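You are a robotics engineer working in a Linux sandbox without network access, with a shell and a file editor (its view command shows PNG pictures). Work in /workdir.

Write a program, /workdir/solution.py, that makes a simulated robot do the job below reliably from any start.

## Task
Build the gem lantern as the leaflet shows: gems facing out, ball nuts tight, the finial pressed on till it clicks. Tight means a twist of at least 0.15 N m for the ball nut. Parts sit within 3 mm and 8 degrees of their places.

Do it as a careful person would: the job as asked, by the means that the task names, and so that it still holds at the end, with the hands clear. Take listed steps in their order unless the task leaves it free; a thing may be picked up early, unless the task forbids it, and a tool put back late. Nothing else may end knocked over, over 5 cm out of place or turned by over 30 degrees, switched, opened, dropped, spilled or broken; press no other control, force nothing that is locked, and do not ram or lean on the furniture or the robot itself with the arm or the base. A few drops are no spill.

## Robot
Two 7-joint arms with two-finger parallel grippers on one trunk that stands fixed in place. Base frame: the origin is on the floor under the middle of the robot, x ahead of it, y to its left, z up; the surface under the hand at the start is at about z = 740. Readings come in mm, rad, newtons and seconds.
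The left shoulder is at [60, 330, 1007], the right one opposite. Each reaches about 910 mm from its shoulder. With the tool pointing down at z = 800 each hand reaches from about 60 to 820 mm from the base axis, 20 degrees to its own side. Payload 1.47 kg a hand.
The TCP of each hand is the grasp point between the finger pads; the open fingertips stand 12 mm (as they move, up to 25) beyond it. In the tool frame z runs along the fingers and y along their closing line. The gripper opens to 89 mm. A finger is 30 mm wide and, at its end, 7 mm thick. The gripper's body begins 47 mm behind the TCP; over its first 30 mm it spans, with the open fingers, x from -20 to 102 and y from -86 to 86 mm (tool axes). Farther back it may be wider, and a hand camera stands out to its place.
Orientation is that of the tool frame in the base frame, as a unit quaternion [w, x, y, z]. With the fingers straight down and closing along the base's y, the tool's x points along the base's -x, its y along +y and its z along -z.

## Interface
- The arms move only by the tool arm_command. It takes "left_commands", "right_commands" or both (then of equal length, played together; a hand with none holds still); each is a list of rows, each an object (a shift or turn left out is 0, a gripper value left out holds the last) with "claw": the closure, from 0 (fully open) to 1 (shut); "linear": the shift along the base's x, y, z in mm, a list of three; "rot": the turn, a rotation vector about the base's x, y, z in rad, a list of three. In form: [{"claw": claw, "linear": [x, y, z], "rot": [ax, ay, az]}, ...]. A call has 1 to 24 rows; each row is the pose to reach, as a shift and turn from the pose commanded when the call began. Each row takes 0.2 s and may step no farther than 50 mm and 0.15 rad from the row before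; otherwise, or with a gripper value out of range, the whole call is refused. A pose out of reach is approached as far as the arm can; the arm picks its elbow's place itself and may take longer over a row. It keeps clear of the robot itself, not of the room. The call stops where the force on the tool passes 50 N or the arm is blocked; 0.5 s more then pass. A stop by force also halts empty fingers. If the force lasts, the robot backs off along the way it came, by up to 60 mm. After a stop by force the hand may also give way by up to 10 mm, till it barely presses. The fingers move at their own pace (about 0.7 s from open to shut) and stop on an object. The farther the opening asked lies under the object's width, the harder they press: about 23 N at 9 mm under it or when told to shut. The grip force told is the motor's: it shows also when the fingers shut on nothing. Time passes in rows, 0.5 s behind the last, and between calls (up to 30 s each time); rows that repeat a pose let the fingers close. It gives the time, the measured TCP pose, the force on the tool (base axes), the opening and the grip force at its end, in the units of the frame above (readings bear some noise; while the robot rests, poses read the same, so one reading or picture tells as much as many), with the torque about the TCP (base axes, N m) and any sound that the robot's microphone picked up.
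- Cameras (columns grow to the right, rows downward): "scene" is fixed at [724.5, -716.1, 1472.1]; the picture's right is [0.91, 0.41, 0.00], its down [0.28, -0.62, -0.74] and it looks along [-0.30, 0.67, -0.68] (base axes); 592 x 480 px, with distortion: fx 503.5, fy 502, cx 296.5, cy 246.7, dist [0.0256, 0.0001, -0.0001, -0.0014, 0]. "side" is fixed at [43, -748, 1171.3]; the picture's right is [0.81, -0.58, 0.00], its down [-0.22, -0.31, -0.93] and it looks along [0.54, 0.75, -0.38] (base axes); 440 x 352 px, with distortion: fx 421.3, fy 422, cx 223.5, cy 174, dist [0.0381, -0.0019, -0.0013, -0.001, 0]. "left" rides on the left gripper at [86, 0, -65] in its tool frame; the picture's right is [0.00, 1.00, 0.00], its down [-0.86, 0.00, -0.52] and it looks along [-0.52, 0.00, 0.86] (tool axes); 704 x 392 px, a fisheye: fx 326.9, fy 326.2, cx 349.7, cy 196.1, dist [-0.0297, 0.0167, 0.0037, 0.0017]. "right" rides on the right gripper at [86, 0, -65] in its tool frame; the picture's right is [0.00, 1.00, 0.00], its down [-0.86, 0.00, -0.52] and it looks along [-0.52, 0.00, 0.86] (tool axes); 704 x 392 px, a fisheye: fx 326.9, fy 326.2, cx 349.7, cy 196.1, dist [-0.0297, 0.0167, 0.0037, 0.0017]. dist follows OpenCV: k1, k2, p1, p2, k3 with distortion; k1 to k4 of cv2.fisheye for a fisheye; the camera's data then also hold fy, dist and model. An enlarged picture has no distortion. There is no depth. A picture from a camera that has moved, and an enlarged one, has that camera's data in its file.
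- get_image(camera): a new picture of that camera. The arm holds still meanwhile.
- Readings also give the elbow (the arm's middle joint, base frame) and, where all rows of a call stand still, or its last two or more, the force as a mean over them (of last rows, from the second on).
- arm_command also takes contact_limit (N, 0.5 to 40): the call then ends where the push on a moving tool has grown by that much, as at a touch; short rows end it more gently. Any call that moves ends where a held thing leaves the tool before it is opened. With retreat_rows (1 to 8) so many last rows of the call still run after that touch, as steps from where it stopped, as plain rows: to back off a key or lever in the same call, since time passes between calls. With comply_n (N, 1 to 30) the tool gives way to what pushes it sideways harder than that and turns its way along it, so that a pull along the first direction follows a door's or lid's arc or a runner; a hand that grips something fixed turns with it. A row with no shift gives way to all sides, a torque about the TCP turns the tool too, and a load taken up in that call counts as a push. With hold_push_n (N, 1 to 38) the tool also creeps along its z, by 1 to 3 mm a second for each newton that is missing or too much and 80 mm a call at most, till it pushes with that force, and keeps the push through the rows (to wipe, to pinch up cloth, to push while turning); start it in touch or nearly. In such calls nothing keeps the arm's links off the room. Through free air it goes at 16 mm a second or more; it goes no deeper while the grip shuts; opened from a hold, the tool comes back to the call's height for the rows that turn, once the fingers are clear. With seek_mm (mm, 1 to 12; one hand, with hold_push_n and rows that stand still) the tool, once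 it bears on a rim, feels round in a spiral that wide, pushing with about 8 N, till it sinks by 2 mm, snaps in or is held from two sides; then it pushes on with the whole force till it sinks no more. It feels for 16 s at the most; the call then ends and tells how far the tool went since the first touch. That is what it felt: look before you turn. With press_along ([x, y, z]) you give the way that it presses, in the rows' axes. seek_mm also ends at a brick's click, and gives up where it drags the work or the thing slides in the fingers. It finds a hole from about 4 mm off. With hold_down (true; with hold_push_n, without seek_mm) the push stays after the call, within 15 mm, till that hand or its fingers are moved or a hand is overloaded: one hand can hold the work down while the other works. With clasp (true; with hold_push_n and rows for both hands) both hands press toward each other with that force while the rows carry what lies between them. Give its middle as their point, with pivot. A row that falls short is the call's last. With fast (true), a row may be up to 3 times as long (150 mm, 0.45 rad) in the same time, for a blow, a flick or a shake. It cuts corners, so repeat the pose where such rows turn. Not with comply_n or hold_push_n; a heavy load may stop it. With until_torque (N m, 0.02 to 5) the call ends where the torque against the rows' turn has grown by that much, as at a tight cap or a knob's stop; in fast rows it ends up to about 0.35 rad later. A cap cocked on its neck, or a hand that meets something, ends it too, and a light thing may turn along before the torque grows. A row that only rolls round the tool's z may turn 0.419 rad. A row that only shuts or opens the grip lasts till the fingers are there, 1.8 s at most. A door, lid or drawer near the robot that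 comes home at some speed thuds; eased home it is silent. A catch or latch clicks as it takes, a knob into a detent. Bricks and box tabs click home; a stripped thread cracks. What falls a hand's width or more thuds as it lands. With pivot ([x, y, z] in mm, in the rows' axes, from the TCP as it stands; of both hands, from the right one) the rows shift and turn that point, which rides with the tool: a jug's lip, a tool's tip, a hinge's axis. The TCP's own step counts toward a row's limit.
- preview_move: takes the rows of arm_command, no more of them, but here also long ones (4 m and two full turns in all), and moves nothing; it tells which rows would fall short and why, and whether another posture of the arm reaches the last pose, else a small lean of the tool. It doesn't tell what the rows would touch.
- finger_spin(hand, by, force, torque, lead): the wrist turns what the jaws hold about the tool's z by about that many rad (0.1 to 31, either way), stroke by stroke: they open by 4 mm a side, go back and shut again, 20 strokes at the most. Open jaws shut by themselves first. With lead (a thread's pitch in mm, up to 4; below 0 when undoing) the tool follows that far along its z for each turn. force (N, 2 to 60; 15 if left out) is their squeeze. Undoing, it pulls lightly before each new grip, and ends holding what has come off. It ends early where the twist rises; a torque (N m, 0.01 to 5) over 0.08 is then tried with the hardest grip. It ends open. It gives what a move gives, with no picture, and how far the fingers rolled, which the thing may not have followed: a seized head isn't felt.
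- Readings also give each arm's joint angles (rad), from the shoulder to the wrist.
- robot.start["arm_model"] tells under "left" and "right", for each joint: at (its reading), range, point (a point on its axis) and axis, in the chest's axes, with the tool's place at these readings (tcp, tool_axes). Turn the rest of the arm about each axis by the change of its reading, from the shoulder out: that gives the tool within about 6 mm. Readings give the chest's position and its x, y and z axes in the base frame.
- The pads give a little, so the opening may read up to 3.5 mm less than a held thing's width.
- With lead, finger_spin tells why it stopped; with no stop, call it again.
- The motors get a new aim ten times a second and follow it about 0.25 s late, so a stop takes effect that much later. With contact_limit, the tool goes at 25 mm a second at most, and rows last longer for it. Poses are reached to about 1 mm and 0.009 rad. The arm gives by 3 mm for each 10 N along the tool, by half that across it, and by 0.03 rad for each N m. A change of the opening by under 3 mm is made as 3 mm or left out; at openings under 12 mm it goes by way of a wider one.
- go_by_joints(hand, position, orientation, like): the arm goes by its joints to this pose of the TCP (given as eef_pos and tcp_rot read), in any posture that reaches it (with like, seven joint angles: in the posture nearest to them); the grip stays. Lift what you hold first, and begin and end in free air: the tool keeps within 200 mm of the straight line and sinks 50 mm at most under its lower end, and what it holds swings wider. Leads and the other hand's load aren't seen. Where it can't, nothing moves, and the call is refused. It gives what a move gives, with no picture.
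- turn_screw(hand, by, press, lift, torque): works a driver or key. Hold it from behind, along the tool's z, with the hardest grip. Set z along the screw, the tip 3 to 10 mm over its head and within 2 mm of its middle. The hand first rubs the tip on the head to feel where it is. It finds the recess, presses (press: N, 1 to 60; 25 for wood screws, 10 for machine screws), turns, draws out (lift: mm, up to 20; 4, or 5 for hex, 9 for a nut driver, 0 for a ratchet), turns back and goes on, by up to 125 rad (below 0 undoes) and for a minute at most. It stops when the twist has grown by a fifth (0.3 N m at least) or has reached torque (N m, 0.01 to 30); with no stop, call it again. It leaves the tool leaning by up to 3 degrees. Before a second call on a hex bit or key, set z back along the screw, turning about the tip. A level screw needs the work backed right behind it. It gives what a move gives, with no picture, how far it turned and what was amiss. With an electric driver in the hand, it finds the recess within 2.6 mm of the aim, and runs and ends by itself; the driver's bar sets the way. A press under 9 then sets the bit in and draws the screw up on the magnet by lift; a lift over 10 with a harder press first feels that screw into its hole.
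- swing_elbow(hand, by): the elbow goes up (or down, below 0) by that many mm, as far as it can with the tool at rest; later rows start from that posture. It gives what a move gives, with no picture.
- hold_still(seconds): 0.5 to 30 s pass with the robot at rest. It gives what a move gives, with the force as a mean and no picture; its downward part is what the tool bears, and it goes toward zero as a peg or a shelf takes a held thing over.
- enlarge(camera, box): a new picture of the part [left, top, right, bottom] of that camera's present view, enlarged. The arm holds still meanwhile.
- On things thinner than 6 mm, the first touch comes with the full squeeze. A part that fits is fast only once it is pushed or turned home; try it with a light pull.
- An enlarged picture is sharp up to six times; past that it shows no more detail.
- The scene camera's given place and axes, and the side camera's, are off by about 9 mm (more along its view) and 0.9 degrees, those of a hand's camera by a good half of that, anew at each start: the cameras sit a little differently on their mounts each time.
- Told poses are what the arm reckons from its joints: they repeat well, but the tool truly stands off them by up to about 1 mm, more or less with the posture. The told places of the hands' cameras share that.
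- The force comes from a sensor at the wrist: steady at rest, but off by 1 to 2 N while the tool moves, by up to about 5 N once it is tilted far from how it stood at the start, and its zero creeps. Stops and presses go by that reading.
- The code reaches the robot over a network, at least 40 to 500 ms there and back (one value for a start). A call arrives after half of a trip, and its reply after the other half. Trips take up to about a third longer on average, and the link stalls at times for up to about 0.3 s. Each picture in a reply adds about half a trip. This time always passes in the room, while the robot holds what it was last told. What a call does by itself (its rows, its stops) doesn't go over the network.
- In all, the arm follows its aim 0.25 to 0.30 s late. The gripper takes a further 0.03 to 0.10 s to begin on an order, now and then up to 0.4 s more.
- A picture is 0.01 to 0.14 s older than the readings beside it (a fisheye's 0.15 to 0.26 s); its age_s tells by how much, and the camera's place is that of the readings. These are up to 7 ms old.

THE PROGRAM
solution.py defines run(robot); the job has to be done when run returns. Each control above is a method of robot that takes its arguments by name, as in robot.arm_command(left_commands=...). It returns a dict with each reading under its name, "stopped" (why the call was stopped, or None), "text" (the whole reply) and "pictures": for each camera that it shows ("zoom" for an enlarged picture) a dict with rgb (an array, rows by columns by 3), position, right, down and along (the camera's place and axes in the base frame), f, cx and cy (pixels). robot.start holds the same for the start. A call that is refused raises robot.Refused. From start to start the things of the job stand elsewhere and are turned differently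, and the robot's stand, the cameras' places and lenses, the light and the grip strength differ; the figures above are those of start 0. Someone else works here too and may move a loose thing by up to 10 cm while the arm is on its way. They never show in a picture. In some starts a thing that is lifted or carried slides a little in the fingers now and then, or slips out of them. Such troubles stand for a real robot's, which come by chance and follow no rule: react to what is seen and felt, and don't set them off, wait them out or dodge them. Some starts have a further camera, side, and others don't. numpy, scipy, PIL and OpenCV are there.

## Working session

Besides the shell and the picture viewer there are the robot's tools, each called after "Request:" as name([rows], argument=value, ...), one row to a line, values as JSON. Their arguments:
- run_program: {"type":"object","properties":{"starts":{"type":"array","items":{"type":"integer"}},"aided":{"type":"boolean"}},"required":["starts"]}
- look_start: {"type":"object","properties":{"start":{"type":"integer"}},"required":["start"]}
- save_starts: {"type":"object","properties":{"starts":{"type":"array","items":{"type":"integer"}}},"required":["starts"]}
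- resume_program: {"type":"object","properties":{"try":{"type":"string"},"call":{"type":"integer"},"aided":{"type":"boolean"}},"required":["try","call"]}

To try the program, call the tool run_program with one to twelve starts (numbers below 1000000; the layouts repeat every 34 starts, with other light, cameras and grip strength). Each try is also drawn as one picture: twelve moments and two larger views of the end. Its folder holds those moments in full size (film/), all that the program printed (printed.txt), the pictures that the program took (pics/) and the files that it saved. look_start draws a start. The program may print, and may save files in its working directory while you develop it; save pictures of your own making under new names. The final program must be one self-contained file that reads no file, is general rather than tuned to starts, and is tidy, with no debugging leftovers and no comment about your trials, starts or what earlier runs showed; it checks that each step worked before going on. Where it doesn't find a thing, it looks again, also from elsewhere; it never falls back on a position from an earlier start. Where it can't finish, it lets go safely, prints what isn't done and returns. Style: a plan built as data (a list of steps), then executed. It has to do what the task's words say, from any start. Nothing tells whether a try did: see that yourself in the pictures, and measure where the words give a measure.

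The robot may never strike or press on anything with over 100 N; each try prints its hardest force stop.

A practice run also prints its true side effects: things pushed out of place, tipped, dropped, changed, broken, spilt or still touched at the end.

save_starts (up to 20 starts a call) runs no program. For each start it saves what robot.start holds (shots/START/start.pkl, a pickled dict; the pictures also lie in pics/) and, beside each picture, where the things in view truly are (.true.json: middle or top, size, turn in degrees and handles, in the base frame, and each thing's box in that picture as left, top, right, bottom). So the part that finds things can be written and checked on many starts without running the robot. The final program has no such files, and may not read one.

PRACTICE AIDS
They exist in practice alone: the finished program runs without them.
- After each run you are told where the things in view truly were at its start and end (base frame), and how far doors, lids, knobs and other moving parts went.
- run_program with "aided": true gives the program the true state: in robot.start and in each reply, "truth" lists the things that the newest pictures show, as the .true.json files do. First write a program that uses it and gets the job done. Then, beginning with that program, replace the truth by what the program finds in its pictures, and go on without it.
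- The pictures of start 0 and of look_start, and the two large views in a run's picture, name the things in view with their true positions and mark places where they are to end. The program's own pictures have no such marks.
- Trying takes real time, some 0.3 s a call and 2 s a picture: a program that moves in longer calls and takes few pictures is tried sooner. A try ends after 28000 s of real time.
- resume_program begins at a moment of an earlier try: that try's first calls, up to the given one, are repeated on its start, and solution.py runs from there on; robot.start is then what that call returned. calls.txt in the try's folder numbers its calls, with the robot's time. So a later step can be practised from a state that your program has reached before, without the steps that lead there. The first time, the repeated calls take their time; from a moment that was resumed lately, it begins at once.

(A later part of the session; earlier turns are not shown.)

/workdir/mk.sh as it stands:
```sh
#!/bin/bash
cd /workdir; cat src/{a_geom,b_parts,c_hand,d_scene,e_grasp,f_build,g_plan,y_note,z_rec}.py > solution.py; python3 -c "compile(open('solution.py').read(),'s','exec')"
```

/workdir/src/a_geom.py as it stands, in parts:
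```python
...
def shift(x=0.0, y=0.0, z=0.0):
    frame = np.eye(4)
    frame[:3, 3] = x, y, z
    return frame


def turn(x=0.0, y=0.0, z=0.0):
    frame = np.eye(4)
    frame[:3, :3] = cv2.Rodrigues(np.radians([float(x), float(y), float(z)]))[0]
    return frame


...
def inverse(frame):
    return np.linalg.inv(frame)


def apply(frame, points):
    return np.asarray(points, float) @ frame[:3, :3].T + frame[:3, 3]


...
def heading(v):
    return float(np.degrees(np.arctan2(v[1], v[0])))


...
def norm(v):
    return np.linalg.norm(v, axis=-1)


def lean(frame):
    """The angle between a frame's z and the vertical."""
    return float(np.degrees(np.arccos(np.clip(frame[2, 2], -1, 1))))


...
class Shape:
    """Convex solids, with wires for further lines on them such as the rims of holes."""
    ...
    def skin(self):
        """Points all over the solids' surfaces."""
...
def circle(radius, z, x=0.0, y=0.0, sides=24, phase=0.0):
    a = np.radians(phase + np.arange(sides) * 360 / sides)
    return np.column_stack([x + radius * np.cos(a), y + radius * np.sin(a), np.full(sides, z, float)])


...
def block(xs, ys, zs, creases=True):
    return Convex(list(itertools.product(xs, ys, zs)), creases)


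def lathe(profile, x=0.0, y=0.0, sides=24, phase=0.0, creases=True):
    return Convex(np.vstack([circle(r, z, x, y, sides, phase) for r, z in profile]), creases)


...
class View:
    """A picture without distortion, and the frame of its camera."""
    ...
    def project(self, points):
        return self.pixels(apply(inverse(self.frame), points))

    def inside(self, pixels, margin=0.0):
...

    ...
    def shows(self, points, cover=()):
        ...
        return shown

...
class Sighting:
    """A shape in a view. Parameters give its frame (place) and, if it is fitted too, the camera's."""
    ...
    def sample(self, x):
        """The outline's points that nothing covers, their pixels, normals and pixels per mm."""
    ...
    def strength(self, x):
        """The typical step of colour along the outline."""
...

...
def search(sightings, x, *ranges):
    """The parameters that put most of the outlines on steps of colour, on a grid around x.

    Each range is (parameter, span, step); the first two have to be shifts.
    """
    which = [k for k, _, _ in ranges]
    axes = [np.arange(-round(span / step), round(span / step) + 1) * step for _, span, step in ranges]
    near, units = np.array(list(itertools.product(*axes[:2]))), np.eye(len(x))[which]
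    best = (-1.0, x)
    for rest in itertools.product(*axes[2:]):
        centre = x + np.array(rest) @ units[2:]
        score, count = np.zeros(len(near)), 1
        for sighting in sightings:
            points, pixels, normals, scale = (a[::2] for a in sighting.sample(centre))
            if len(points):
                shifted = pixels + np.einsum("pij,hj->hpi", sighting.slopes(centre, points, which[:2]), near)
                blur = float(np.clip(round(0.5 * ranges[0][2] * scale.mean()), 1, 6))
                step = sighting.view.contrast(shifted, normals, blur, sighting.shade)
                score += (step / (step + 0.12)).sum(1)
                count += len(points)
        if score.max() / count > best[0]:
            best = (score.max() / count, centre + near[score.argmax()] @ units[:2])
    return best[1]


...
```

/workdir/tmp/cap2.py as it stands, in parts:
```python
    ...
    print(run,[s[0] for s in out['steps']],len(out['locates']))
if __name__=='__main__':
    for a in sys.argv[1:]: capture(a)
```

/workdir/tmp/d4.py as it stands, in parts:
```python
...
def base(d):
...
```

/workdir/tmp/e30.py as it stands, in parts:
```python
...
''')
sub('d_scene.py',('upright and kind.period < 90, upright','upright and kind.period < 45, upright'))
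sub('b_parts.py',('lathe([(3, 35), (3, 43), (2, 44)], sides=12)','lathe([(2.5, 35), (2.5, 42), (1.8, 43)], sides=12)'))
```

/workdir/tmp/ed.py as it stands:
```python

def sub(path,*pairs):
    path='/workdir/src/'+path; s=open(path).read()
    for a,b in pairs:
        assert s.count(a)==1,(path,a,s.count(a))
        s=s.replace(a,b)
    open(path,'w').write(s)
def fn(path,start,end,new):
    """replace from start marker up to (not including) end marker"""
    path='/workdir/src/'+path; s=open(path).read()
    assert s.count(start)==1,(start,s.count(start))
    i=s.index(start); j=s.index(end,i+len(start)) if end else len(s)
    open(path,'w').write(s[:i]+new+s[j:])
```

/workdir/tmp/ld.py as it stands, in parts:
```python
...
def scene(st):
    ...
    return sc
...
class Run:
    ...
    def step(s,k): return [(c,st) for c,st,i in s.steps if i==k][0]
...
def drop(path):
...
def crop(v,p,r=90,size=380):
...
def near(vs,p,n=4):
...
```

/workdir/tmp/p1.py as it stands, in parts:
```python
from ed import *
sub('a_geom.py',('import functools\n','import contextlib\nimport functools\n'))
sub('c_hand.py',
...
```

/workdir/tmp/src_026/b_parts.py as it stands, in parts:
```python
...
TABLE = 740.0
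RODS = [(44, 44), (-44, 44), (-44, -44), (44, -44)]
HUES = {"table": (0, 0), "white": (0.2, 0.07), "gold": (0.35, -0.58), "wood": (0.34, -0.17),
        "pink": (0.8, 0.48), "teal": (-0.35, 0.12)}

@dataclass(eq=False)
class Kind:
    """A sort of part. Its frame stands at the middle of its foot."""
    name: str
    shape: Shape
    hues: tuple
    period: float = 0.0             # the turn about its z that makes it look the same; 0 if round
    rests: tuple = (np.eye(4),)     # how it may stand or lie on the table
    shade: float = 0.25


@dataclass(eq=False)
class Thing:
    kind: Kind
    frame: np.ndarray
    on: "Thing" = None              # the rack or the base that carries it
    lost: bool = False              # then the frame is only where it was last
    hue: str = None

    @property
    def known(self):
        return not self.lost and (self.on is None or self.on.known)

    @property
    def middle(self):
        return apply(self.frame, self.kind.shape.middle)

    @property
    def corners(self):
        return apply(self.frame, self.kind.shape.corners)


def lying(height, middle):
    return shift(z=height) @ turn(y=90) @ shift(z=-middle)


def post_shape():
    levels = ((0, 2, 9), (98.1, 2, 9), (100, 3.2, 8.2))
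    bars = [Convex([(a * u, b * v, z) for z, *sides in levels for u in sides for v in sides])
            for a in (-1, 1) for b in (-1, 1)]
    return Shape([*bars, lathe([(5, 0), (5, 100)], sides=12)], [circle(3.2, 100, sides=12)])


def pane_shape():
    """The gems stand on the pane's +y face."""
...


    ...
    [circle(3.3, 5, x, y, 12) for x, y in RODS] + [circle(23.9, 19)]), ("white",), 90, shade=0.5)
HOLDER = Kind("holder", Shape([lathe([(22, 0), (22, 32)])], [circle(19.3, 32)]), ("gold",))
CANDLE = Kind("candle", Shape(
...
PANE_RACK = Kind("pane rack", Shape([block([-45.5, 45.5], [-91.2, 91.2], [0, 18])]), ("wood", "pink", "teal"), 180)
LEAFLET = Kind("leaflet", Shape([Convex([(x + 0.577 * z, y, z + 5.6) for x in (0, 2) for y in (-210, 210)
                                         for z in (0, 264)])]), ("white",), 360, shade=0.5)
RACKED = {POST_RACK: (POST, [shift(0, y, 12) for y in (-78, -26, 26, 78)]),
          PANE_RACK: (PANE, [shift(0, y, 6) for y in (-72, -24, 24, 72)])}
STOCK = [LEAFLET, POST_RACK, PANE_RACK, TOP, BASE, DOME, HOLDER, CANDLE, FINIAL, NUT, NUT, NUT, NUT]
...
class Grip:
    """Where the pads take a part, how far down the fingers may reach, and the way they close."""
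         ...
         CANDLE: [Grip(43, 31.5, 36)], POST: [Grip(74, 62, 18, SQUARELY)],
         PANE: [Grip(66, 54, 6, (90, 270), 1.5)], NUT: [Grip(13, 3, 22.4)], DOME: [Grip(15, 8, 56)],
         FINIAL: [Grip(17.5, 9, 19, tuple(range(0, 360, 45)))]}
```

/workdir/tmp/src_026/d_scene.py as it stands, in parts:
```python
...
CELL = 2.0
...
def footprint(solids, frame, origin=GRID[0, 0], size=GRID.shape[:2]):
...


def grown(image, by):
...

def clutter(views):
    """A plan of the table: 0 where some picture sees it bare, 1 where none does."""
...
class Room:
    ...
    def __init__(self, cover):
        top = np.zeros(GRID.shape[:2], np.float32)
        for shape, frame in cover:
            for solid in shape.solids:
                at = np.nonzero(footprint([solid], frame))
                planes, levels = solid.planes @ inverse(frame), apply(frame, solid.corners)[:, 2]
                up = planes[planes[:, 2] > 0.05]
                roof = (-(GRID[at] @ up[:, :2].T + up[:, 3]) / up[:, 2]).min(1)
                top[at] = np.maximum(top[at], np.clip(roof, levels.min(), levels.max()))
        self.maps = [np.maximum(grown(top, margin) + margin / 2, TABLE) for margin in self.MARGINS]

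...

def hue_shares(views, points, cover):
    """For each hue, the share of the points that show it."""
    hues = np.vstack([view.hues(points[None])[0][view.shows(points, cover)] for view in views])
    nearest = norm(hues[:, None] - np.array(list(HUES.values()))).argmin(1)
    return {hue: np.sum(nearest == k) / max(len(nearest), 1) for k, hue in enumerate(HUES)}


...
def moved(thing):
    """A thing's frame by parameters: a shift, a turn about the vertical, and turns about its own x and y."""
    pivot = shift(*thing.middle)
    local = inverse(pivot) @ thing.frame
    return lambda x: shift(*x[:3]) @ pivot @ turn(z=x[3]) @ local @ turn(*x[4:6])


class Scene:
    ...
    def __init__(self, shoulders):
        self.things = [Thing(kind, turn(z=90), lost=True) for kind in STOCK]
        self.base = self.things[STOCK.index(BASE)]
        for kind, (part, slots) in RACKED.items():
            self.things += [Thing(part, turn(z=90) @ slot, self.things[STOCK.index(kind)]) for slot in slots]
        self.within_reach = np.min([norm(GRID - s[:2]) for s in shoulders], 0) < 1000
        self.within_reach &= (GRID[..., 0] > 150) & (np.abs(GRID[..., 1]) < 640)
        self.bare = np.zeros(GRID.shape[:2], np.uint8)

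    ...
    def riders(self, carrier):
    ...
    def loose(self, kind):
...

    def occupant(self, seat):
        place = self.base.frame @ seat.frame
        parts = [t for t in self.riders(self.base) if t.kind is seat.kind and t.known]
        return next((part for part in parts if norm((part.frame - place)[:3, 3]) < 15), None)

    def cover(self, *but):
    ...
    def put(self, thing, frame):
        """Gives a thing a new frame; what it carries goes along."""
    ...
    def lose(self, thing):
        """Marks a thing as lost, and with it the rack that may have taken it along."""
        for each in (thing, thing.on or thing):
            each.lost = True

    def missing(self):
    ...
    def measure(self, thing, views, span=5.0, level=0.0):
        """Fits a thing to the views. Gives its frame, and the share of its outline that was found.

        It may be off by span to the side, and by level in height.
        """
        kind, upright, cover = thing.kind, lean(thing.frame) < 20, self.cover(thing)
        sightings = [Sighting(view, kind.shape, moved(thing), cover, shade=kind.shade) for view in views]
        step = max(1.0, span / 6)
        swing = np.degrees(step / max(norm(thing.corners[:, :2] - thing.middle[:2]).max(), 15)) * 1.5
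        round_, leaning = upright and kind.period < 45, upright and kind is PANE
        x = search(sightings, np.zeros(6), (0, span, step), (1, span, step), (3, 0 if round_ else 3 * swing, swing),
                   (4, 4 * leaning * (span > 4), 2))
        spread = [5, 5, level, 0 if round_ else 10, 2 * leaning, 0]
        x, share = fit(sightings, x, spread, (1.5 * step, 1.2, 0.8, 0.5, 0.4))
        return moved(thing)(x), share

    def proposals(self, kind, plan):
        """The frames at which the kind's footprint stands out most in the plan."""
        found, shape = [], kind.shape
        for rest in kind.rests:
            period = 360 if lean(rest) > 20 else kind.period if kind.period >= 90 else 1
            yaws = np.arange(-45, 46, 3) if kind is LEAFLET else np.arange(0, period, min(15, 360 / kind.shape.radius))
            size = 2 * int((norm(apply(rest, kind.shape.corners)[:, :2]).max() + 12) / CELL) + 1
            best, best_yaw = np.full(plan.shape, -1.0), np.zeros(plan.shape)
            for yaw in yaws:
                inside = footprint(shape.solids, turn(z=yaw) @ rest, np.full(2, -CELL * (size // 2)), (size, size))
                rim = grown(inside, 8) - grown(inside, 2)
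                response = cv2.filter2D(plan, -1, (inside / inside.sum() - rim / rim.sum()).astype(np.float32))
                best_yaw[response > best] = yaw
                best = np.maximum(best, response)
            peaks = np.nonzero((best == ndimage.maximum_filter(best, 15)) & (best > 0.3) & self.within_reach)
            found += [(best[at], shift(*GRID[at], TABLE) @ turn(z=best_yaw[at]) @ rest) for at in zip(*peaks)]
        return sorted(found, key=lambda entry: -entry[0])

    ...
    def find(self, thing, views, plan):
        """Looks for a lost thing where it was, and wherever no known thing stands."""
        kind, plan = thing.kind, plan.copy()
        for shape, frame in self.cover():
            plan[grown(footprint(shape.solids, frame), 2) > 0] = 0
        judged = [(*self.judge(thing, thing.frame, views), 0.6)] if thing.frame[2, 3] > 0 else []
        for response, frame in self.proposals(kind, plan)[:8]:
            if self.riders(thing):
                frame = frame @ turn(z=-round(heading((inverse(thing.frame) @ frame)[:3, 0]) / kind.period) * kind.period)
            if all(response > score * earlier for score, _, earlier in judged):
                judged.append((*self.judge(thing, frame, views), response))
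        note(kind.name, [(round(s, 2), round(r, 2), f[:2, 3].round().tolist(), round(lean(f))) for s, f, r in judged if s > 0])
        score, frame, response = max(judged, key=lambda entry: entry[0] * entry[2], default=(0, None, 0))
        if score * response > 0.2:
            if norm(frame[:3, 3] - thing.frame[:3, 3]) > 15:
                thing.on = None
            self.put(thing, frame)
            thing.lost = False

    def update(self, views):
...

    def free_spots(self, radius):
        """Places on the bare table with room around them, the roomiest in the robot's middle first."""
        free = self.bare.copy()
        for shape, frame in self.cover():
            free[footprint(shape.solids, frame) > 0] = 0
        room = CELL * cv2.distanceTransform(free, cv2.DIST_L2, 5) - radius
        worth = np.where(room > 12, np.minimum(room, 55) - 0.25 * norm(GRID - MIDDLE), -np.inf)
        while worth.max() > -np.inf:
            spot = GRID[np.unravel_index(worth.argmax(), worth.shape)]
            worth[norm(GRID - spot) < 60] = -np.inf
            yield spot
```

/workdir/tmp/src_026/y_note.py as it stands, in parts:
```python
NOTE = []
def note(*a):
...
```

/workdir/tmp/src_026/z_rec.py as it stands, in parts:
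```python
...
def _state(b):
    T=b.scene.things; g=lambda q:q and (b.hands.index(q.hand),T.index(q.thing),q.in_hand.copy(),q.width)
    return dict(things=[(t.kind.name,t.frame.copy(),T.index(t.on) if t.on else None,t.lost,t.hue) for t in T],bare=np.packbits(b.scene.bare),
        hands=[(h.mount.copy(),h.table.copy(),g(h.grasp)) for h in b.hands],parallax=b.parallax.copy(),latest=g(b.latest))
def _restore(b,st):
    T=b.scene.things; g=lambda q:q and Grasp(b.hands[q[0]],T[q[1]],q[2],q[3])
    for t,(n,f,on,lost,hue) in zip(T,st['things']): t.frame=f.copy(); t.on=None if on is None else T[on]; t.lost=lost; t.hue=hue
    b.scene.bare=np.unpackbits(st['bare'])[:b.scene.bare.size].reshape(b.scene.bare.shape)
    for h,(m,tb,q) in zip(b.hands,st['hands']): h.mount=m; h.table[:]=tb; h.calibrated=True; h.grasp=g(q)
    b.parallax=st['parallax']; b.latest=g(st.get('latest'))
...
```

```bash
cd /workdir/tmp && cat > p2.py <<'E'
from ed import *
sub('a_geom.py',
('''        if score.max() / count > best[0]:
            best = (score.max() / count, centre + near[score.argmax()] @ units[:2])
''','''        score *= (1 - 0.02 * (norm(near) / ranges[0][1]) ** 2) / count
        if score.max() > best[0]:
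            best = (score.max(), centre + near[score.argmax()] @ units[:2])
'''))
fn('b_parts.py','@dataclass(eq=False)\nclass Kind:','def post_shape','''@dataclass(eq=False)
class Kind:
    """A sort of part. Its frame stands at the middle of its foot."""
    name: str
    shape: Shape
    hues: tuple
    period: float = 0.0             # the turn about its z that makes it look the same; 0 if round
    tilts: tuple = ((0, 0),)        # tilt and roll of each way it may rest on the table, the usual first
    shade: float = 0.25

    @functools.cached_property
    def rests(self):
        frames = [turn(y=tilt) @ turn(z=roll) @ shift(*-self.shape.middle) for tilt, roll in self.tilts]
        return [shift(z=-apply(f, self.shape.corners)[:, 2].min()) @ f if lean(f) else np.eye(4) for f in frames]


@dataclass(eq=False)
class Thing:
    kind: Kind
    frame: np.ndarray
    on: "Thing" = None              # the rack or the base that carries it
    lost: bool = False              # then the frame is only where it was last
    vague: bool = False             # it may have fallen over, and has not been seen from close by since
    hue: str = None

    @property
    def known(self):
        return not self.lost and (self.on is None or self.on.known)

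    @property
    def upright(self):
        return lean(self.frame) < 10

    @property
    def middle(self):
        return apply(self.frame, self.kind.shape.middle)

    @property
    def corners(self):
        return apply(self.frame, self.kind.shape.corners)


''')
fn('b_parts.py','HOLDER = Kind(','LEAFLET = Kind(','''HOLDER = Kind("holder", Shape([lathe([(22, 0), (22, 32)])], [circle(19.3, 32)]), ("gold",), 0, ((0, 0), (90, 0), (180, 0)))
CANDLE = Kind("candle", Shape(
    [lathe([(18, 0), (18, 56), (16, 58)]), lathe([(2, 58), (4.5, 65), (0.7, 77)], sides=12)]),
    ("white",), 0, ((0, 0), (90, 0)), 0.5)
POST = Kind("post", post_shape(), ("white",), 90, ((0, 0), (90, 0)), 0.8)
PANE = Kind("pane", pane_shape(), ("pink", "teal"), 360, ((90, 90), (90, 270)))
GEMS = Shape(PANE.shape.solids[1:])
NUT = Kind("nut", Shape(
    [lathe([(7.3, 0), (7.3, 4)], sides=12), lathe([(7.3, 4), (11.5, 7.5), (11.5, 18), (8.3, 22.5), (3, 25)], sides=12)],
    [circle(2.2, 0, sides=12)]), ("gold",), 30, ((0, 0), (90, 15), (180, 0)))
DOME = Kind("dome", Shape(
    [lathe([(23.3, 0), (23.3, 6)]), lathe([(27, 6), (28, 14.5), (26, 22.5), (20, 29), (11, 33.5), (3, 35)]),
     lathe([(2.5, 35), (2.5, 42), (1.8, 43)], sides=12)]), ("gold",), 0, ((0, 0), (90, 0), (142, 0)))
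FINIAL = Kind("finial", Shape(
    [lathe([(7.3, 0), (7.3, 9)], sides=8, phase=22.5),
     lathe([(7.3, 9), (10.3, 13), (10.3, 22), (0.7, 37)], sides=8, phase=22.5)]), ("pink",), 45, ((90, 22.5), (90, 0)))
POST_RACK = Kind("post rack", Shape([block([-30, 30], [-100, 100], [0, 12])]), ("wood",), 180)
PANE_RACK = Kind("pane rack", Shape(
    [block([-45.5, 45.5], [-91.2, 91.2], [0, 18])],
    [np.array([(-45.5, y + side, 18), (45.5, y + side, 18)]) for y in SLOTS for side in (-2, 2)]),
    ("wood", "pink", "teal"), 180)
''')
sub('b_parts.py',
('HUES = {','SLOTS = (-72, -24, 24, 72)\nHUES = {'),
('for y in (-72, -24, 24, 72)])}','for y in SLOTS])}\nOTHER_END = {POST: shift(z=100) @ turn(y=180), PANE: shift(z=95) @ turn(y=180)}'),
('PANE: [Grip(66, 54, 6, (90, 270), 1.5)], NUT','PANE: [Grip(66, 54, 6, (90, 270), 1.5), Grip(58, 46, 76.6, (0, 180))],\n         NUT'),
('FINIAL: [Grip(17.5, 9, 19, tuple(range(0, 360, 45)))]}','FINIAL: [Grip(17.5, 9, 20, tuple(np.arange(0, 360, 22.5)))]}'))
sub('d_scene.py',
('self.maps = [np.maximum(grown(top, margin) + margin / 2, TABLE) for margin in self.MARGINS]',
 'self.maps = [np.maximum(grown(top, margin) + margin / 2, TABLE + 1) - 2 for margin in self.MARGINS]'),
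('''    """A thing's frame by parameters: a shift, a turn about the vertical, and turns about its own x and y."""
    pivot = shift(*thing.middle)
''','''    """A thing's frame by parameters: a shift, a turn about the vertical, and two tilts, first about its x."""
    pivot = shift(*thing.middle) @ turn(z=heading(thing.frame[:3, 0]))
'''),
('turn(z=x[3]) @ local @ turn(*x[4:6])','turn(z=x[3]) @ turn(*x[4:6]) @ local'),
('Thing(kind, turn(z=90), lost=True) for kind in STOCK','Thing(kind, turn(z=90), lost=True, vague=kind is FINIAL) for kind in STOCK'),
('''    @property
    def lantern(self):
        return [self.base, *self.riders(self.base)]

''',''),
('''    def occupant(self, seat):
        place = self.base.frame @ seat.frame
        parts = [t for t in self.riders(self.base) if t.kind is seat.kind and t.known]
        return next((part for part in parts if norm((part.frame - place)[:3, 3]) < 15), None)
''','''    def host(self, seat):
        return self.things[STOCK.index(seat.host)]

    def place(self, seat):
        return self.host(seat).frame @ seat.frame if seat.host else seat.frame

    def occupant(self, seat):
        parts = [t for t in self.riders(self.host(seat)) if t.kind is seat.kind and t.known]
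        return next((part for part in parts if norm((part.frame - self.place(seat))[:3, 3]) < 15), None)
'''),
('''            each.lost = True
''','''            each.lost = each.vague = True
'''),
('''        kind, upright, cover = thing.kind, lean(thing.frame) < 20, self.cover(thing)
''','''        kind, cover = thing.kind, self.cover(thing)
'''),
('''        round_, leaning = upright and kind.period < 45, upright and kind is PANE
''','''        round_ = abs(thing.frame[2, 2]) > 0.98 and kind.period < 45
        leaning, askew = thing.upright and kind is PANE, not thing.upright and kind in OTHER_END
'''),
('''        spread = [5, 5, level, 0 if round_ else 10, 2 * leaning, 0]
''','''        spread = [5, 5, 5, 10, 10, 10] if askew else [5, 5, level, 0 if round_ else 10, 2 * leaning, 0]
'''),
('''    def proposals(self, kind, plan):
        """The frames at which the kind's footprint stands out most in the plan."""
        found, shape = [], kind.shape
        for rest in kind.rests:
            period = 360 if lean(rest) > 20 else kind.period if kind.period >= 90 else 1
''','''    def recognise(self, thing, views):
        """Finds out from close views how a lost thing rests near its frame."""
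        kind, spot = thing.kind, shift(*thing.middle[:2], TABLE) @ turn(z=heading(thing.frame[:3, 2]))
        frames = [spot @ turn(z=yaw) @ rest for rest in kind.rests for yaw in range(0, 360, 45 if lean(rest) % 180 else 360)]
        fits = [self.measure(Thing(kind, frame), views, 10) for frame in [thing.frame, *frames]]
        note("rests", kind.name, [(round(lean(f)), round(share, 2)) for f, share in fits])
        frame, share = max(fits, key=lambda entry: entry[1] - lean(entry[0]) / 3000)
        if share > 0.5:
            thing.frame, thing.lost, thing.vague = frame, False, False
            if kind is PANE:
                self.turn_gems(thing, views[-1])

    @staticmethod
    def turn_gems(pane, view):
        """Notes which of its faces a pane has its gems on; tells whether that is news."""
        facing = apply(inverse(pane.frame), view.frame[:3, 3])[1] > 0
        near_face = pane.frame @ turn(z=0 if facing else 180)
        news = facing != (Sighting(view, GEMS, lambda x: near_face).strength(None) > 0.11)
        note(" gems", facing, Sighting(view, GEMS, lambda x: near_face).strength(None))
        pane.frame = pane.frame @ turn(z=180 * news)
        return news

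    def likeness(self, thing, view):
        """A map of a view: 1 where it shows a thing's hue, a half where a known thing may hide it."""
        rack, others = np.zeros((2, *view.chroma.shape[:2]), np.uint8)
        for other in [other for other in self.things if other.known]:
            for solid in other.kind.shape.solids:
                outline = cv2.convexHull(view.project(apply(other.frame, solid.corners)).clip(-5000, 5000).astype(np.int32))
                cv2.fillConvexPoly(rack if other.kind in RACKED else others, outline, 1)
        hues = view.chroma - view.table - 0.7 * (thing.kind is PANE) * rack[..., None] * HUES["wood"]
        like = nearest_hue(hues) == list(HUES).index(thing.hue or thing.kind.hues[0])
        return cv2.GaussianBlur(np.where(others, 0.5, like).astype(np.float32), (0, 0), 2)

    def tumbled(self, thing, views):
        """The frame near a thing's last one, at any tilt, in which it covers most of its hue in the views."""
        shape, random = thing.kind.shape, np.random.default_rng(0)
        views = [view for view in views if view.inside(view.project(thing.middle), 30)]
        views = sorted(views, key=lambda view: norm(view.frame[:3, 3] - thing.middle))[:5]
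        maps = [self.likeness(thing, view) for view in views]
        points = random.choice(shape.skin[np.abs(shape.skin[:, 1]) < 2.1], 60) - shape.middle
        poses = random.uniform([-110, -110, -60, 0, 0, -180], [110, 110, 0, 360, 95, 180], (20000, 6))
        poses[:, :3] += thing.middle
        for scale in np.geomspace(0.4, 0.02, 14):
            turns = Rotation.from_euler("ZYZ", poses[:, 3:], degrees=True).as_matrix()
            cloud = np.einsum("nij,pj->npi", turns, points)
            poses[:, 2] = np.maximum(poses[:, 2], TABLE - cloud[..., 2].min(1))
            score = np.zeros(len(poses))
            for view, like in zip(views, maps):
                at = view.project(cloud + poses[:, None, :3]).astype(np.float32)
                score += cv2.remap(like, at[..., 0], at[..., 1], cv2.INTER_LINEAR, borderValue=0.4).mean(1) / len(views)
            best = np.argsort(-score)[:150]
            frame = shift(*poses[best[0], :3])
            frame[:3, :3] = turns[best[0]]
            poses = np.repeat(poses[best], 20, 0) + scale * random.normal(0, [30, 30, 20, 40, 30, 30], (3000, 6))
        frame = frame @ shift(*-shape.middle)
        return 0.6 * score.max(), frame @ OTHER_END[thing.kind] if lean(frame) > 90 else frame

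    def proposals(self, thing, plan):
        """The frames at which a thing's footprint stands out most in the plan."""
        found, kind, shape = [], thing.kind, thing.kind.shape
        for rest in kind.rests if thing.vague else kind.rests[:1]:
            period = 360 if lean(rest) % 180 else kind.period if kind.period >= 90 else 1
'''),
('''        for response, frame in self.proposals(kind, plan)[:8]:
''','''        proposals = self.proposals(thing, plan)[:8 * len(kind.rests)]
        if kind in OTHER_END:
            response, frame = self.tumbled(thing, views)
            proposals += [(response, frame), (response, frame @ turn(z=180 if kind is PANE else 45))]
        for response, frame in proposals:
'''),
('''            if norm(frame[:3, 3] - thing.frame[:3, 3]) > 15:
                thing.on = None
            self.put(thing, frame)
            thing.lost = False
''','''            if norm(apply(frame, kind.shape.middle) - thing.middle) > 15 or lean(frame) > 10:
                thing.on = None
            self.put(thing, frame)
            thing.lost, thing.vague = False, thing.vague and not thing.on
'''),
('''def hue_shares(views, points, cover):
    """For each hue, the share of the points that show it."""
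    hues = np.vstack([view.hues(points[None])[0][view.shows(points, cover)] for view in views])
    nearest = norm(hues[:, None] - np.array(list(HUES.values()))).argmin(1)
''','''def nearest_hue(hues):
    return np.argmin([norm(hues - hue) for hue in HUES.values()], 0)


def hue_shares(views, points, cover):
    """For each hue, the share of the points that show it."""
    nearest = nearest_hue(np.vstack([view.hues(points[None])[0][view.shows(points, cover)] for view in views]))
'''),
('''    def free_spots(self, radius):
        """Places on the bare table with room around them, the roomiest in the robot's middle first."""
        free = self.bare.copy()
        for shape, frame in self.cover():
            free[footprint(shape.solids, frame) > 0] = 0
        room = CELL * cv2.distanceTransform(free, cv2.DIST_L2, 5) - radius
''','''    def clearance(self, *but):
        """For each cell, how far the table is bare all round it."""
        free = self.bare.copy()
        for thing in but:
            free |= grown(footprint(thing.kind.shape.solids, thing.frame), 8)
        for shape, frame in self.cover(*but):
            free[footprint(shape.solids, frame) > 0] = 0
        return CELL * cv2.distanceTransform(free, cv2.DIST_L2, 5)

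    def free_spots(self, radius):
        """Places on the bare table with room around them, the roomiest in the robot's middle first."""
        room = self.clearance() - radius
'''))
sub('z_rec.py',("t.lost,t.hue) for t in T],bare","t.lost,t.hue) for t in T],vague=[t.vague for t in T],bare"),
("    b.scene.bare=","    for t,v in zip(T,st.get('vague') or [t.kind is FINIAL and not t.on for t in T]): t.vague=v\n    b.scene.bare="))
E
python3 p2.py && cd .. && ./mk.sh && cd tmp && cat > t1.py <<'E'
from ld import *
import time
def show(sc,vs,t,name):
    ims=[]
    for v in near(vs,t.middle):
        w=S.View(dict(rgb=v.rgb.copy(),f=v.f,cx=v.centre[0]+.5,cy=v.centre[1]+.5),v.frame,v.table)
        for p in S.Sighting(v,t.kind.shape,lambda x:t.frame).sample(None)[1]: cv2.circle(w.rgb,(int(p[0]*16),int(p[1]*16)),8,(255,255,0),-1,cv2.LINE_AA,4)
        ims.append(crop(w,t.middle,100,330))
    ims+=[0*ims[0]]*(4-len(ims)); return np.hstack(ims)
if __name__=='__main__':
    rows=[]
    for f in ('drop0','drop1','drop3','drop4','drop5','drop7','drop8','drop9'):
        sc,vs,t,e=drop('028*/'+f+'*'); t.vague=True; t0=time.time(); plan=S.clutter(vs)
        if t.on: sc.find(t.on,vs,plan)
        sc.find(t,vs,plan); print(f,S.NOTE[-1][:400],'\n  ->',t.lost,t.on and 'on',t.vague,t.middle.round(),round(S.lean(t.frame)),round(time.time()-t0,1))
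        if f in('drop3',): rows.append(show(sc,vs,t,f))
    cv2.imwrite('m.jpg',np.vstack(rows))
E
python3 t1.py
```

```text
drop0 pane [((0.49), (0.28), [490.0, 324.0], 3), ((0.82), (0.28), [483.0, 322.0], 4)] 
  -> False None True [484. 325. 796.] 4 15.5
drop1 post [((0.75), 0.6, [448.0, 469.0], 0), ((0.44), (0.58), [447.0, 473.0], 9), ((0.44), (0.58), [445.0, 474.0], 9)] 
  -> False on False [448. 469. 802.] 0 8.6
drop3 pane [((0.2), 0.6, [551.0, 328.0], 14), ((0.31), (0.32), [512.0, 330.0], 11), ((0.29), (0.32), [505.0, 316.0], 18)] 
  -> True on True [534. 321. 794.] 2 19.9
drop4 post [((0.83), 0.6, [500.0, 474.0], 0), ((0.13), (0.67), [469.0, 514.0], 0), ((0.42), (0.58), [498.0, 481.0], 14), ((0.44), (0.58), [497.0, 485.0], 15)] 
  -> False on False [500. 474. 802.] 0 7.7
drop5 nut [((0.89), 0.6, [595.0, -252.0], 0), ((0.67), (0.99), [764.0, 221.0], 90), ((0.5), (0.94), [773.0, 211.0], 180), ((0.74), (0.94), [773.0, 211.0], 0), ((0.6), (0.94), [595.0, -252.0], 180), ((0.85), (0.94), [595.0, -252.0], 0), ((0.58), (0.87), [607.0, -244.0], 90)] 
  -> False None True [ 595. -252.  752.] 0 4.2
drop7 nut [((0.66), (0.97), [764.0, 221.0], 90), ((0.98), (0.96), [448.0, -216.0], 0), ((0.8), (0.96), [447.0, -215.0], 180), ((0.59), (0.95), [595.0, -253.0], 180), ((0.86), (0.95), [595.0, -253.0], 0), ((0.49), (0.95), [773.0, 211.0], 180), ((0.58), (0.94), [773.0, 213.0], 0)] 
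  -> False None True [ 448. -216.  752.] 0 4.2
drop8 dome [((0.96), 0.6, [730.0, -204.0], 0), ((0.4), (1.0), [724.0, -213.0], 142), ((0.96), (0.97), [730.0, -203.0], 0)] 
  -> False None True [ 730. -203.  762.] 0 3.4
drop9 nut [((0.67), (0.98), [763.0, 221.0], 90), ((0.5), (0.97), [788.0, -44.0], 180), ((0.77), (0.97), [787.0, -44.0], 0), ((0.94), (0.97), [448.0, -216.0], 0), ((0.84), (0.96), [448.0, -216.0], 180), ((0.79), (0.96), [799.0, -37.0], 90), ((0.46), (0.94), [773.0, 211.0], 180), ((0.71), (0.94), [773.0, 211.0], 0), ((0.61), (0.94), [595.0, -252.0], 180), ((0.92), (0.94), [595.0, -252.0], 0), ((0.66), (0. 
  -> False None True [ 448. -216.  752.] 0 3.6
```

```bash
cd /workdir/tmp && python3 - <<'E'
from ld import *
import t1
sc,vs,t,e=drop('028*/drop3*'); t.on.lost=False
p=np.array([512,326,797.])
v=near(vs,p)
for name,pt,k in (('pink/wood',[522,325,783],1),('pink/wood',[520,310,787],3),('pink/teal',[500,328,820],1),('teal/wood',[440,355,765],1),('teal/wood2',[440,335,762],3),('teal/table',[440,305,825],3),('wood',[545,320,758],1),('wood shade',[505,345,758],2)):
    print(name,v[k].hues(np.array([[pt]],float))[0,0].round(2))
print(t.hue)
rows=[]
for hue in ('pink','teal'):
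    t.hue=hue; ims=[]
    if hue=='teal':
        for q in sc.things:
            if q.kind is S.PANE: q.lost=True
    for w in v:
        l=sc.likeness(t,w); u=S.View(dict(rgb=np.repeat((l*255).astype(np.uint8)[...,None],3,2),f=w.f,cx=w.centre[0]+.5,cy=w.centre[1]+.5),w.frame,w.table); ims.append(crop(u,p,110,300))
    rows.append(np.hstack(ims))
cv2.imwrite('m.jpg',np.vstack(rows))
E
```

```text
pink/wood [0.7  0.37]
pink/wood [0.71 0.37]
pink/teal [0.65 0.34]
teal/wood [ 0.09 -0.1 ]
teal/wood2 [ 0.14 -0.07]
teal/table [-0.11 -0.07]
wood [ 0.32 -0.17]
wood shade [0.62 0.29]
pink
```

View /workdir/tmp/m.jpg

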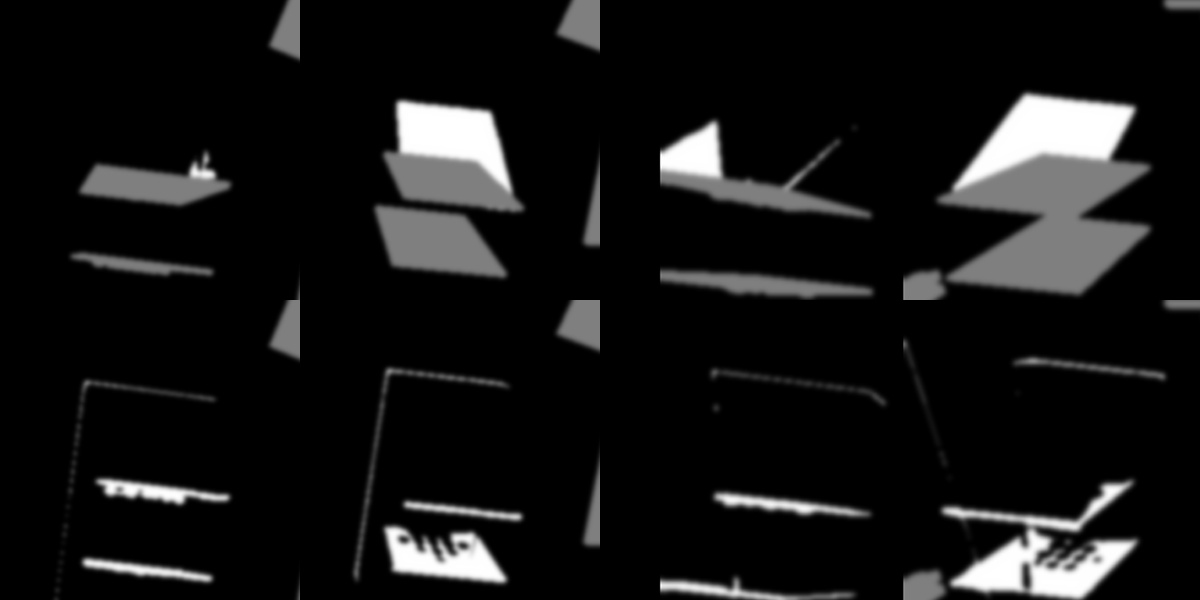

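```bash
cd /workdir/tmp && cat > p3.py <<'E'
from ed import *
sub('d_scene.py',
('''        hues = view.chroma - view.table - 0.7 * (thing.kind is PANE) * rack[..., None] * HUES["wood"]
        like = nearest_hue(hues) == list(HUES).index(thing.hue or thing.kind.hues[0])
        return cv2.GaussianBlur(np.where(others, 0.5, like).astype(np.float32), (0, 0), 2)
''','''        ground = rack * complex(*HUES["wood"])
        part = ((view.chroma - view.table) @ [1, 1j] - ground) / (complex(*HUES[thing.hue or thing.kind.hues[0]]) - ground)
        like = np.clip((part.real - 0.5 * np.abs(part.imag) - 0.1) / 0.2, 0, 1)
        return cv2.GaussianBlur(np.where(others, 0.4, like).astype(np.float32), (0, 0), 2)
'''),
('1 where it shows a thing\'s hue, a half where a known thing may hide it.','1 where it turns from the ground\'s hue to a thing\'s, less where a known thing is.'),
('return 0.6 * score.max(), frame','return 1.2 * (score.max() - 0.45), frame'),
('''def nearest_hue(hues):
    return np.argmin([norm(hues - hue) for hue in HUES.values()], 0)


''',''),
('''    nearest = nearest_hue(np.vstack([view.hues(points[None])[0][view.shows(points, cover)] for view in views]))
''','''    hues = np.vstack([view.hues(points[None])[0][view.shows(points, cover)] for view in views])
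    nearest = norm(hues[:, None] - np.array(list(HUES.values()))).argmin(1)
'''))
E
python3 p3.py; ../mk.sh; python3 - <<'E'
from ld import *
import t1,time
sc,vs,t,e=drop('028*/drop3*'); t.on.lost=False
p=np.array([512,326,797.])
v=near(vs,p); rows=[]
t0=time.time(); r,f=sc.tumbled(t,vs); print(r,S.apply(f,t.kind.shape.middle),S.lean(f),f[:3,0],time.time()-t0)
rows.append(t1.show(sc,vs,S.Thing(t.kind,f),''))
for hue in ('pink','teal'):
    t.hue=hue; ims=[]
    if hue=='teal':
        for q in sc.things:
            if q.kind is S.PANE: q.lost=True
    for w in v:
        l=sc.likeness(t,w); u=S.View(dict(rgb=np.repeat((l*255).astype(np.uint8)[...,None],3,2),f=w.f,cx=w.centre[0]+.5,cy=w.centre[1]+.5),w.frame,w.table); ims.append(crop(u,p,110,330))
    rows.append(np.hstack(ims))
cv2.imwrite('m.jpg',np.vstack(rows))
E
```

```text
0.45067611694335935 [520.55660219 324.64427517 790.06704986] 10.166431458649727 [-0.29427472 -0.95165501  0.08806326] 2.045180082321167
```

View /workdir/tmp/m.jpg

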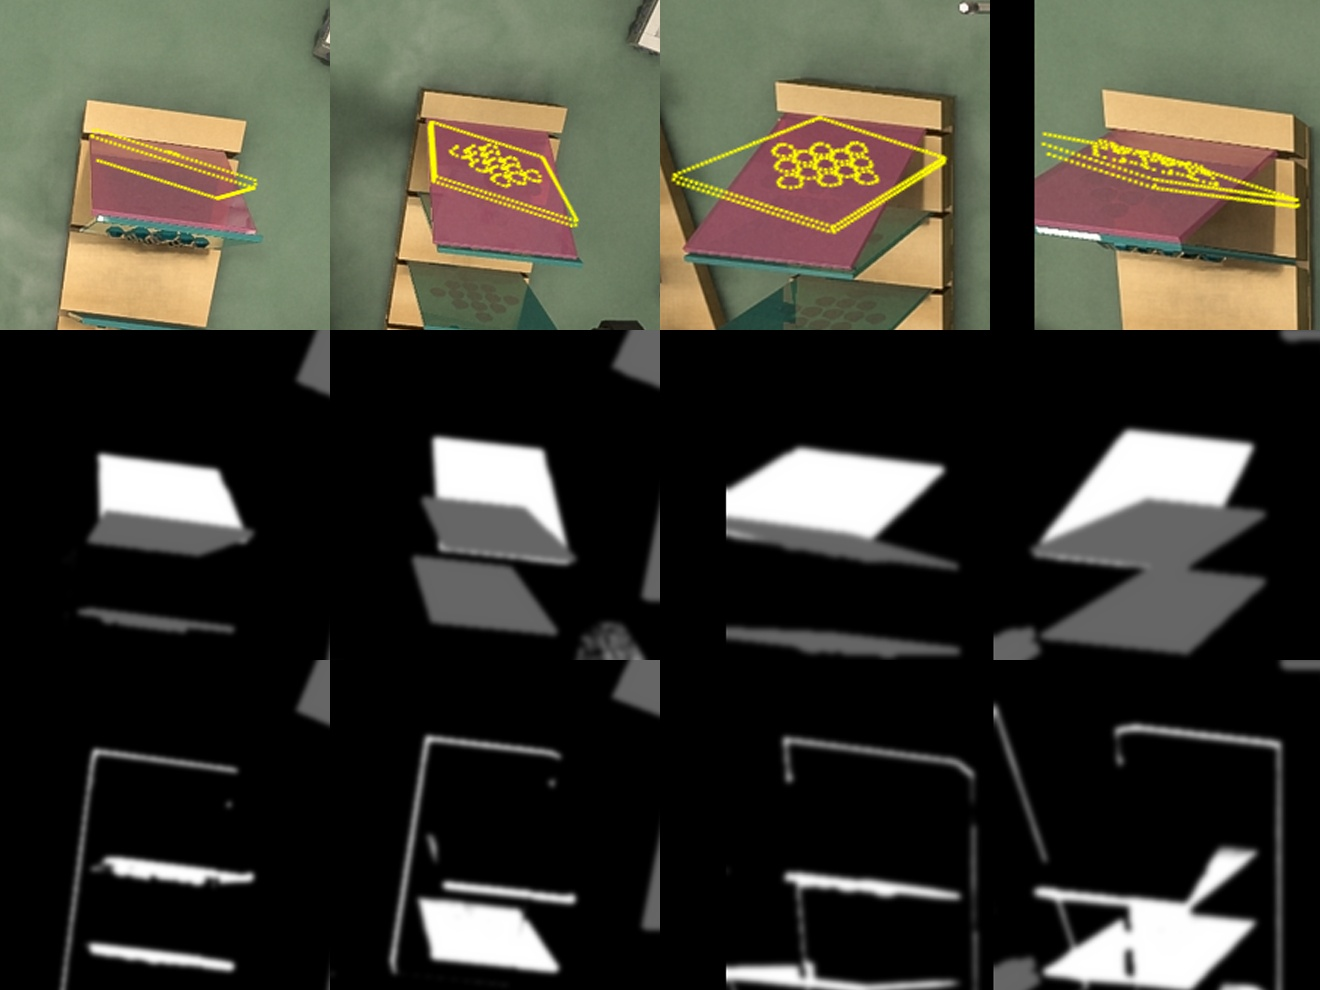

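```bash
cd /workdir/tmp && cat > p4.py <<'E'
from ed import *
fn('d_scene.py','    def likeness(','    def proposals(','''    def likeness(self, thing, view):
        """A map of a view: 1 where it turns from the ground's hue to a thing's, -1 where not, 0 if it cannot tell."""
        rack, unlike, alike = np.zeros((3, *view.chroma.shape[:2]), np.uint8)
        hue = thing.hue or thing.kind.hues[0]
        for other in [other for other in self.things if other.known]:
            mask = rack if other.kind in RACKED else alike if hue == (other.hue or other.kind.hues[0]) else unlike
            for solid in other.kind.shape.solids:
                outline = view.project(apply(other.frame, solid.corners)).clip(-5000, 5000)
                cv2.fillConvexPoly(mask, cv2.convexHull(outline.astype(np.int32)), 1)
        ground = rack * complex(*HUES["wood"])
        part = ((view.chroma - view.table) @ [1, 1j] - ground) / (complex(*HUES[hue]) - ground)
        like = np.clip(10 * part.real - 5 * np.abs(part.imag) - 2, unlike - 1.0, 1) * (1 - alike)
        return cv2.GaussianBlur(like.astype(np.float32), (0, 0), 2)

    def tumbled(self, thing, views):
        """The frame near a thing's last one, at any tilt, in which it covers most of its hue in the views."""
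        shape, random = thing.kind.shape, np.random.default_rng(0)
        views = [view for view in views if view.inside(view.project(thing.middle), 30)]
        views = sorted(views, key=lambda view: norm(view.frame[:3, 3] - thing.middle))[:5]
        maps, size = [self.likeness(thing, view) for view in views], np.ptp(shape.corners, axis=0)
        points = size * random.uniform(-0.5, 0.5, (120, 3))
        poses = random.uniform([-110, -110, -60, 0, 0, -180], [110, 110, 0, 360, 95, 180], (15000, 6))
        poses[:, :3] += thing.middle
        for scale in np.geomspace(0.5, 0.02, 20):
            turns = Rotation.from_euler("ZYZ", poses[:, 3:], degrees=True).as_matrix()
            poses[:, 2] = np.maximum(poses[:, 2], TABLE + np.abs(turns[:, 2]) @ size / 2)
            cloud = poses[:, None, :3] + points @ turns.transpose(0, 2, 1)
            score = np.zeros(len(poses))
            for view, like in zip(views, maps):
                at, sight = view.project(cloud).astype(np.float32), poses[:, :3] - view.frame[:3, 3]
                area = np.abs(np.einsum("ni,nij->nj", sight, turns)) @ (size.min() / size) / norm(sight)
                score += area * cv2.remap(like, at[..., 0], at[..., 1], cv2.INTER_LINEAR).mean(1) / len(views)
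            best = np.argsort(-score)[:150]
            frame = shift(*poses[best[0], :3])
            frame[:3, :3] = turns[best[0]]
            poses = np.repeat(poses[best], 15, 0) + scale * random.normal(0, [30, 30, 20, 40, 30, 30], (2250, 6))
        frame = frame @ shift(*-shape.middle)
        return min(2 * score.max(), 0.55), frame @ OTHER_END[thing.kind] if lean(frame) > 90 else frame

''')
E
python3 p4.py; ../mk.sh; cat > t2.py <<'E'
from ld import *
import t1,time,copy
rows=[]
def go(sc,vs,t,name):
    t.lost=t.vague=True
    if t.on: t.on.lost=False
    t0=time.time(); r,f=sc.tumbled(t,vs); print(name,round(r,2),S.apply(f,t.kind.shape.middle).round(),round(S.lean(f)),round(time.time()-t0,1))
    rows.append(t1.show(sc,vs,S.Thing(t.kind,f),''))
    sc.find(t,vs,S.clutter(vs)); print('   ',S.NOTE[-1][:300].replace('(','').replace(')',''),'->',t.lost,t.on and 'on',t.middle.round(),round(S.lean(t.frame)))
for f in ('drop3','drop0','drop1'):
    sc,vs,t,e=drop('028*/'+f+'*'); go(sc,vs,t,f)
R=Run('026_start136'); i=[k for k in R.looks if k>420][:12]; vs=[R.view(k) for k in i]; sc=scene(R.step(10)[1] if R.step(11)[0]>421 else R.step(11)[1])
t=min(sc.loose(S.PANE),key=lambda t:np.linalg.norm(t.middle[:2]-[445,286])); go(sc,vs,t,'136')
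# a teal pane standing in its slot, searched for as if fallen
sc,vs,t,e=drop('028*/drop1*'); t.on.lost=False; t.lost=False
t=[q for q in sc.loose(S.PANE) if q.hue=='teal'][0]; print(t.middle); go(sc,vs,t,'teal')
del rows[1]
cv2.imwrite('m.jpg',np.vstack(rows))
E
python3 t2.py
```

```text
drop3 0.55 [512. 326. 796.] 33 2.5
    pane [0.15, 0.6, [533.0, 325.0], 3, 0.9, 0.55, [534.0, 320.0], 32, 0.42, 0.55, [536.0, 323.0], 32] -> False None [508. 324. 785.] 32
drop0 0.47 [164. 247. 756.] 74 2.2
    pane [] -> True on [392. 338. 793.] 2
drop1 0.55 [323. 539. 750.] 90 1.4
    post [0.77, 0.6, [448.0, 469.0], 0] -> False on [448. 469. 802.] 0
136 0.55 [490. 194. 743.] 90 2.0
    pane [0.97, 0.83, [444.0, 203.0], 89, 0.98, 0.83, [443.0, 203.0], 92] -> False None [490. 194. 742.] 92
[488.32 327.29 793.5 ]
teal 0.17 [465. 324. 800.] 27 2.0
    pane [0.13, 0.17, [452.0, 312.0], 25, 0.15, 0.17, [456.0, 312.0], 25] -> True on [488. 327. 794.] 0
```

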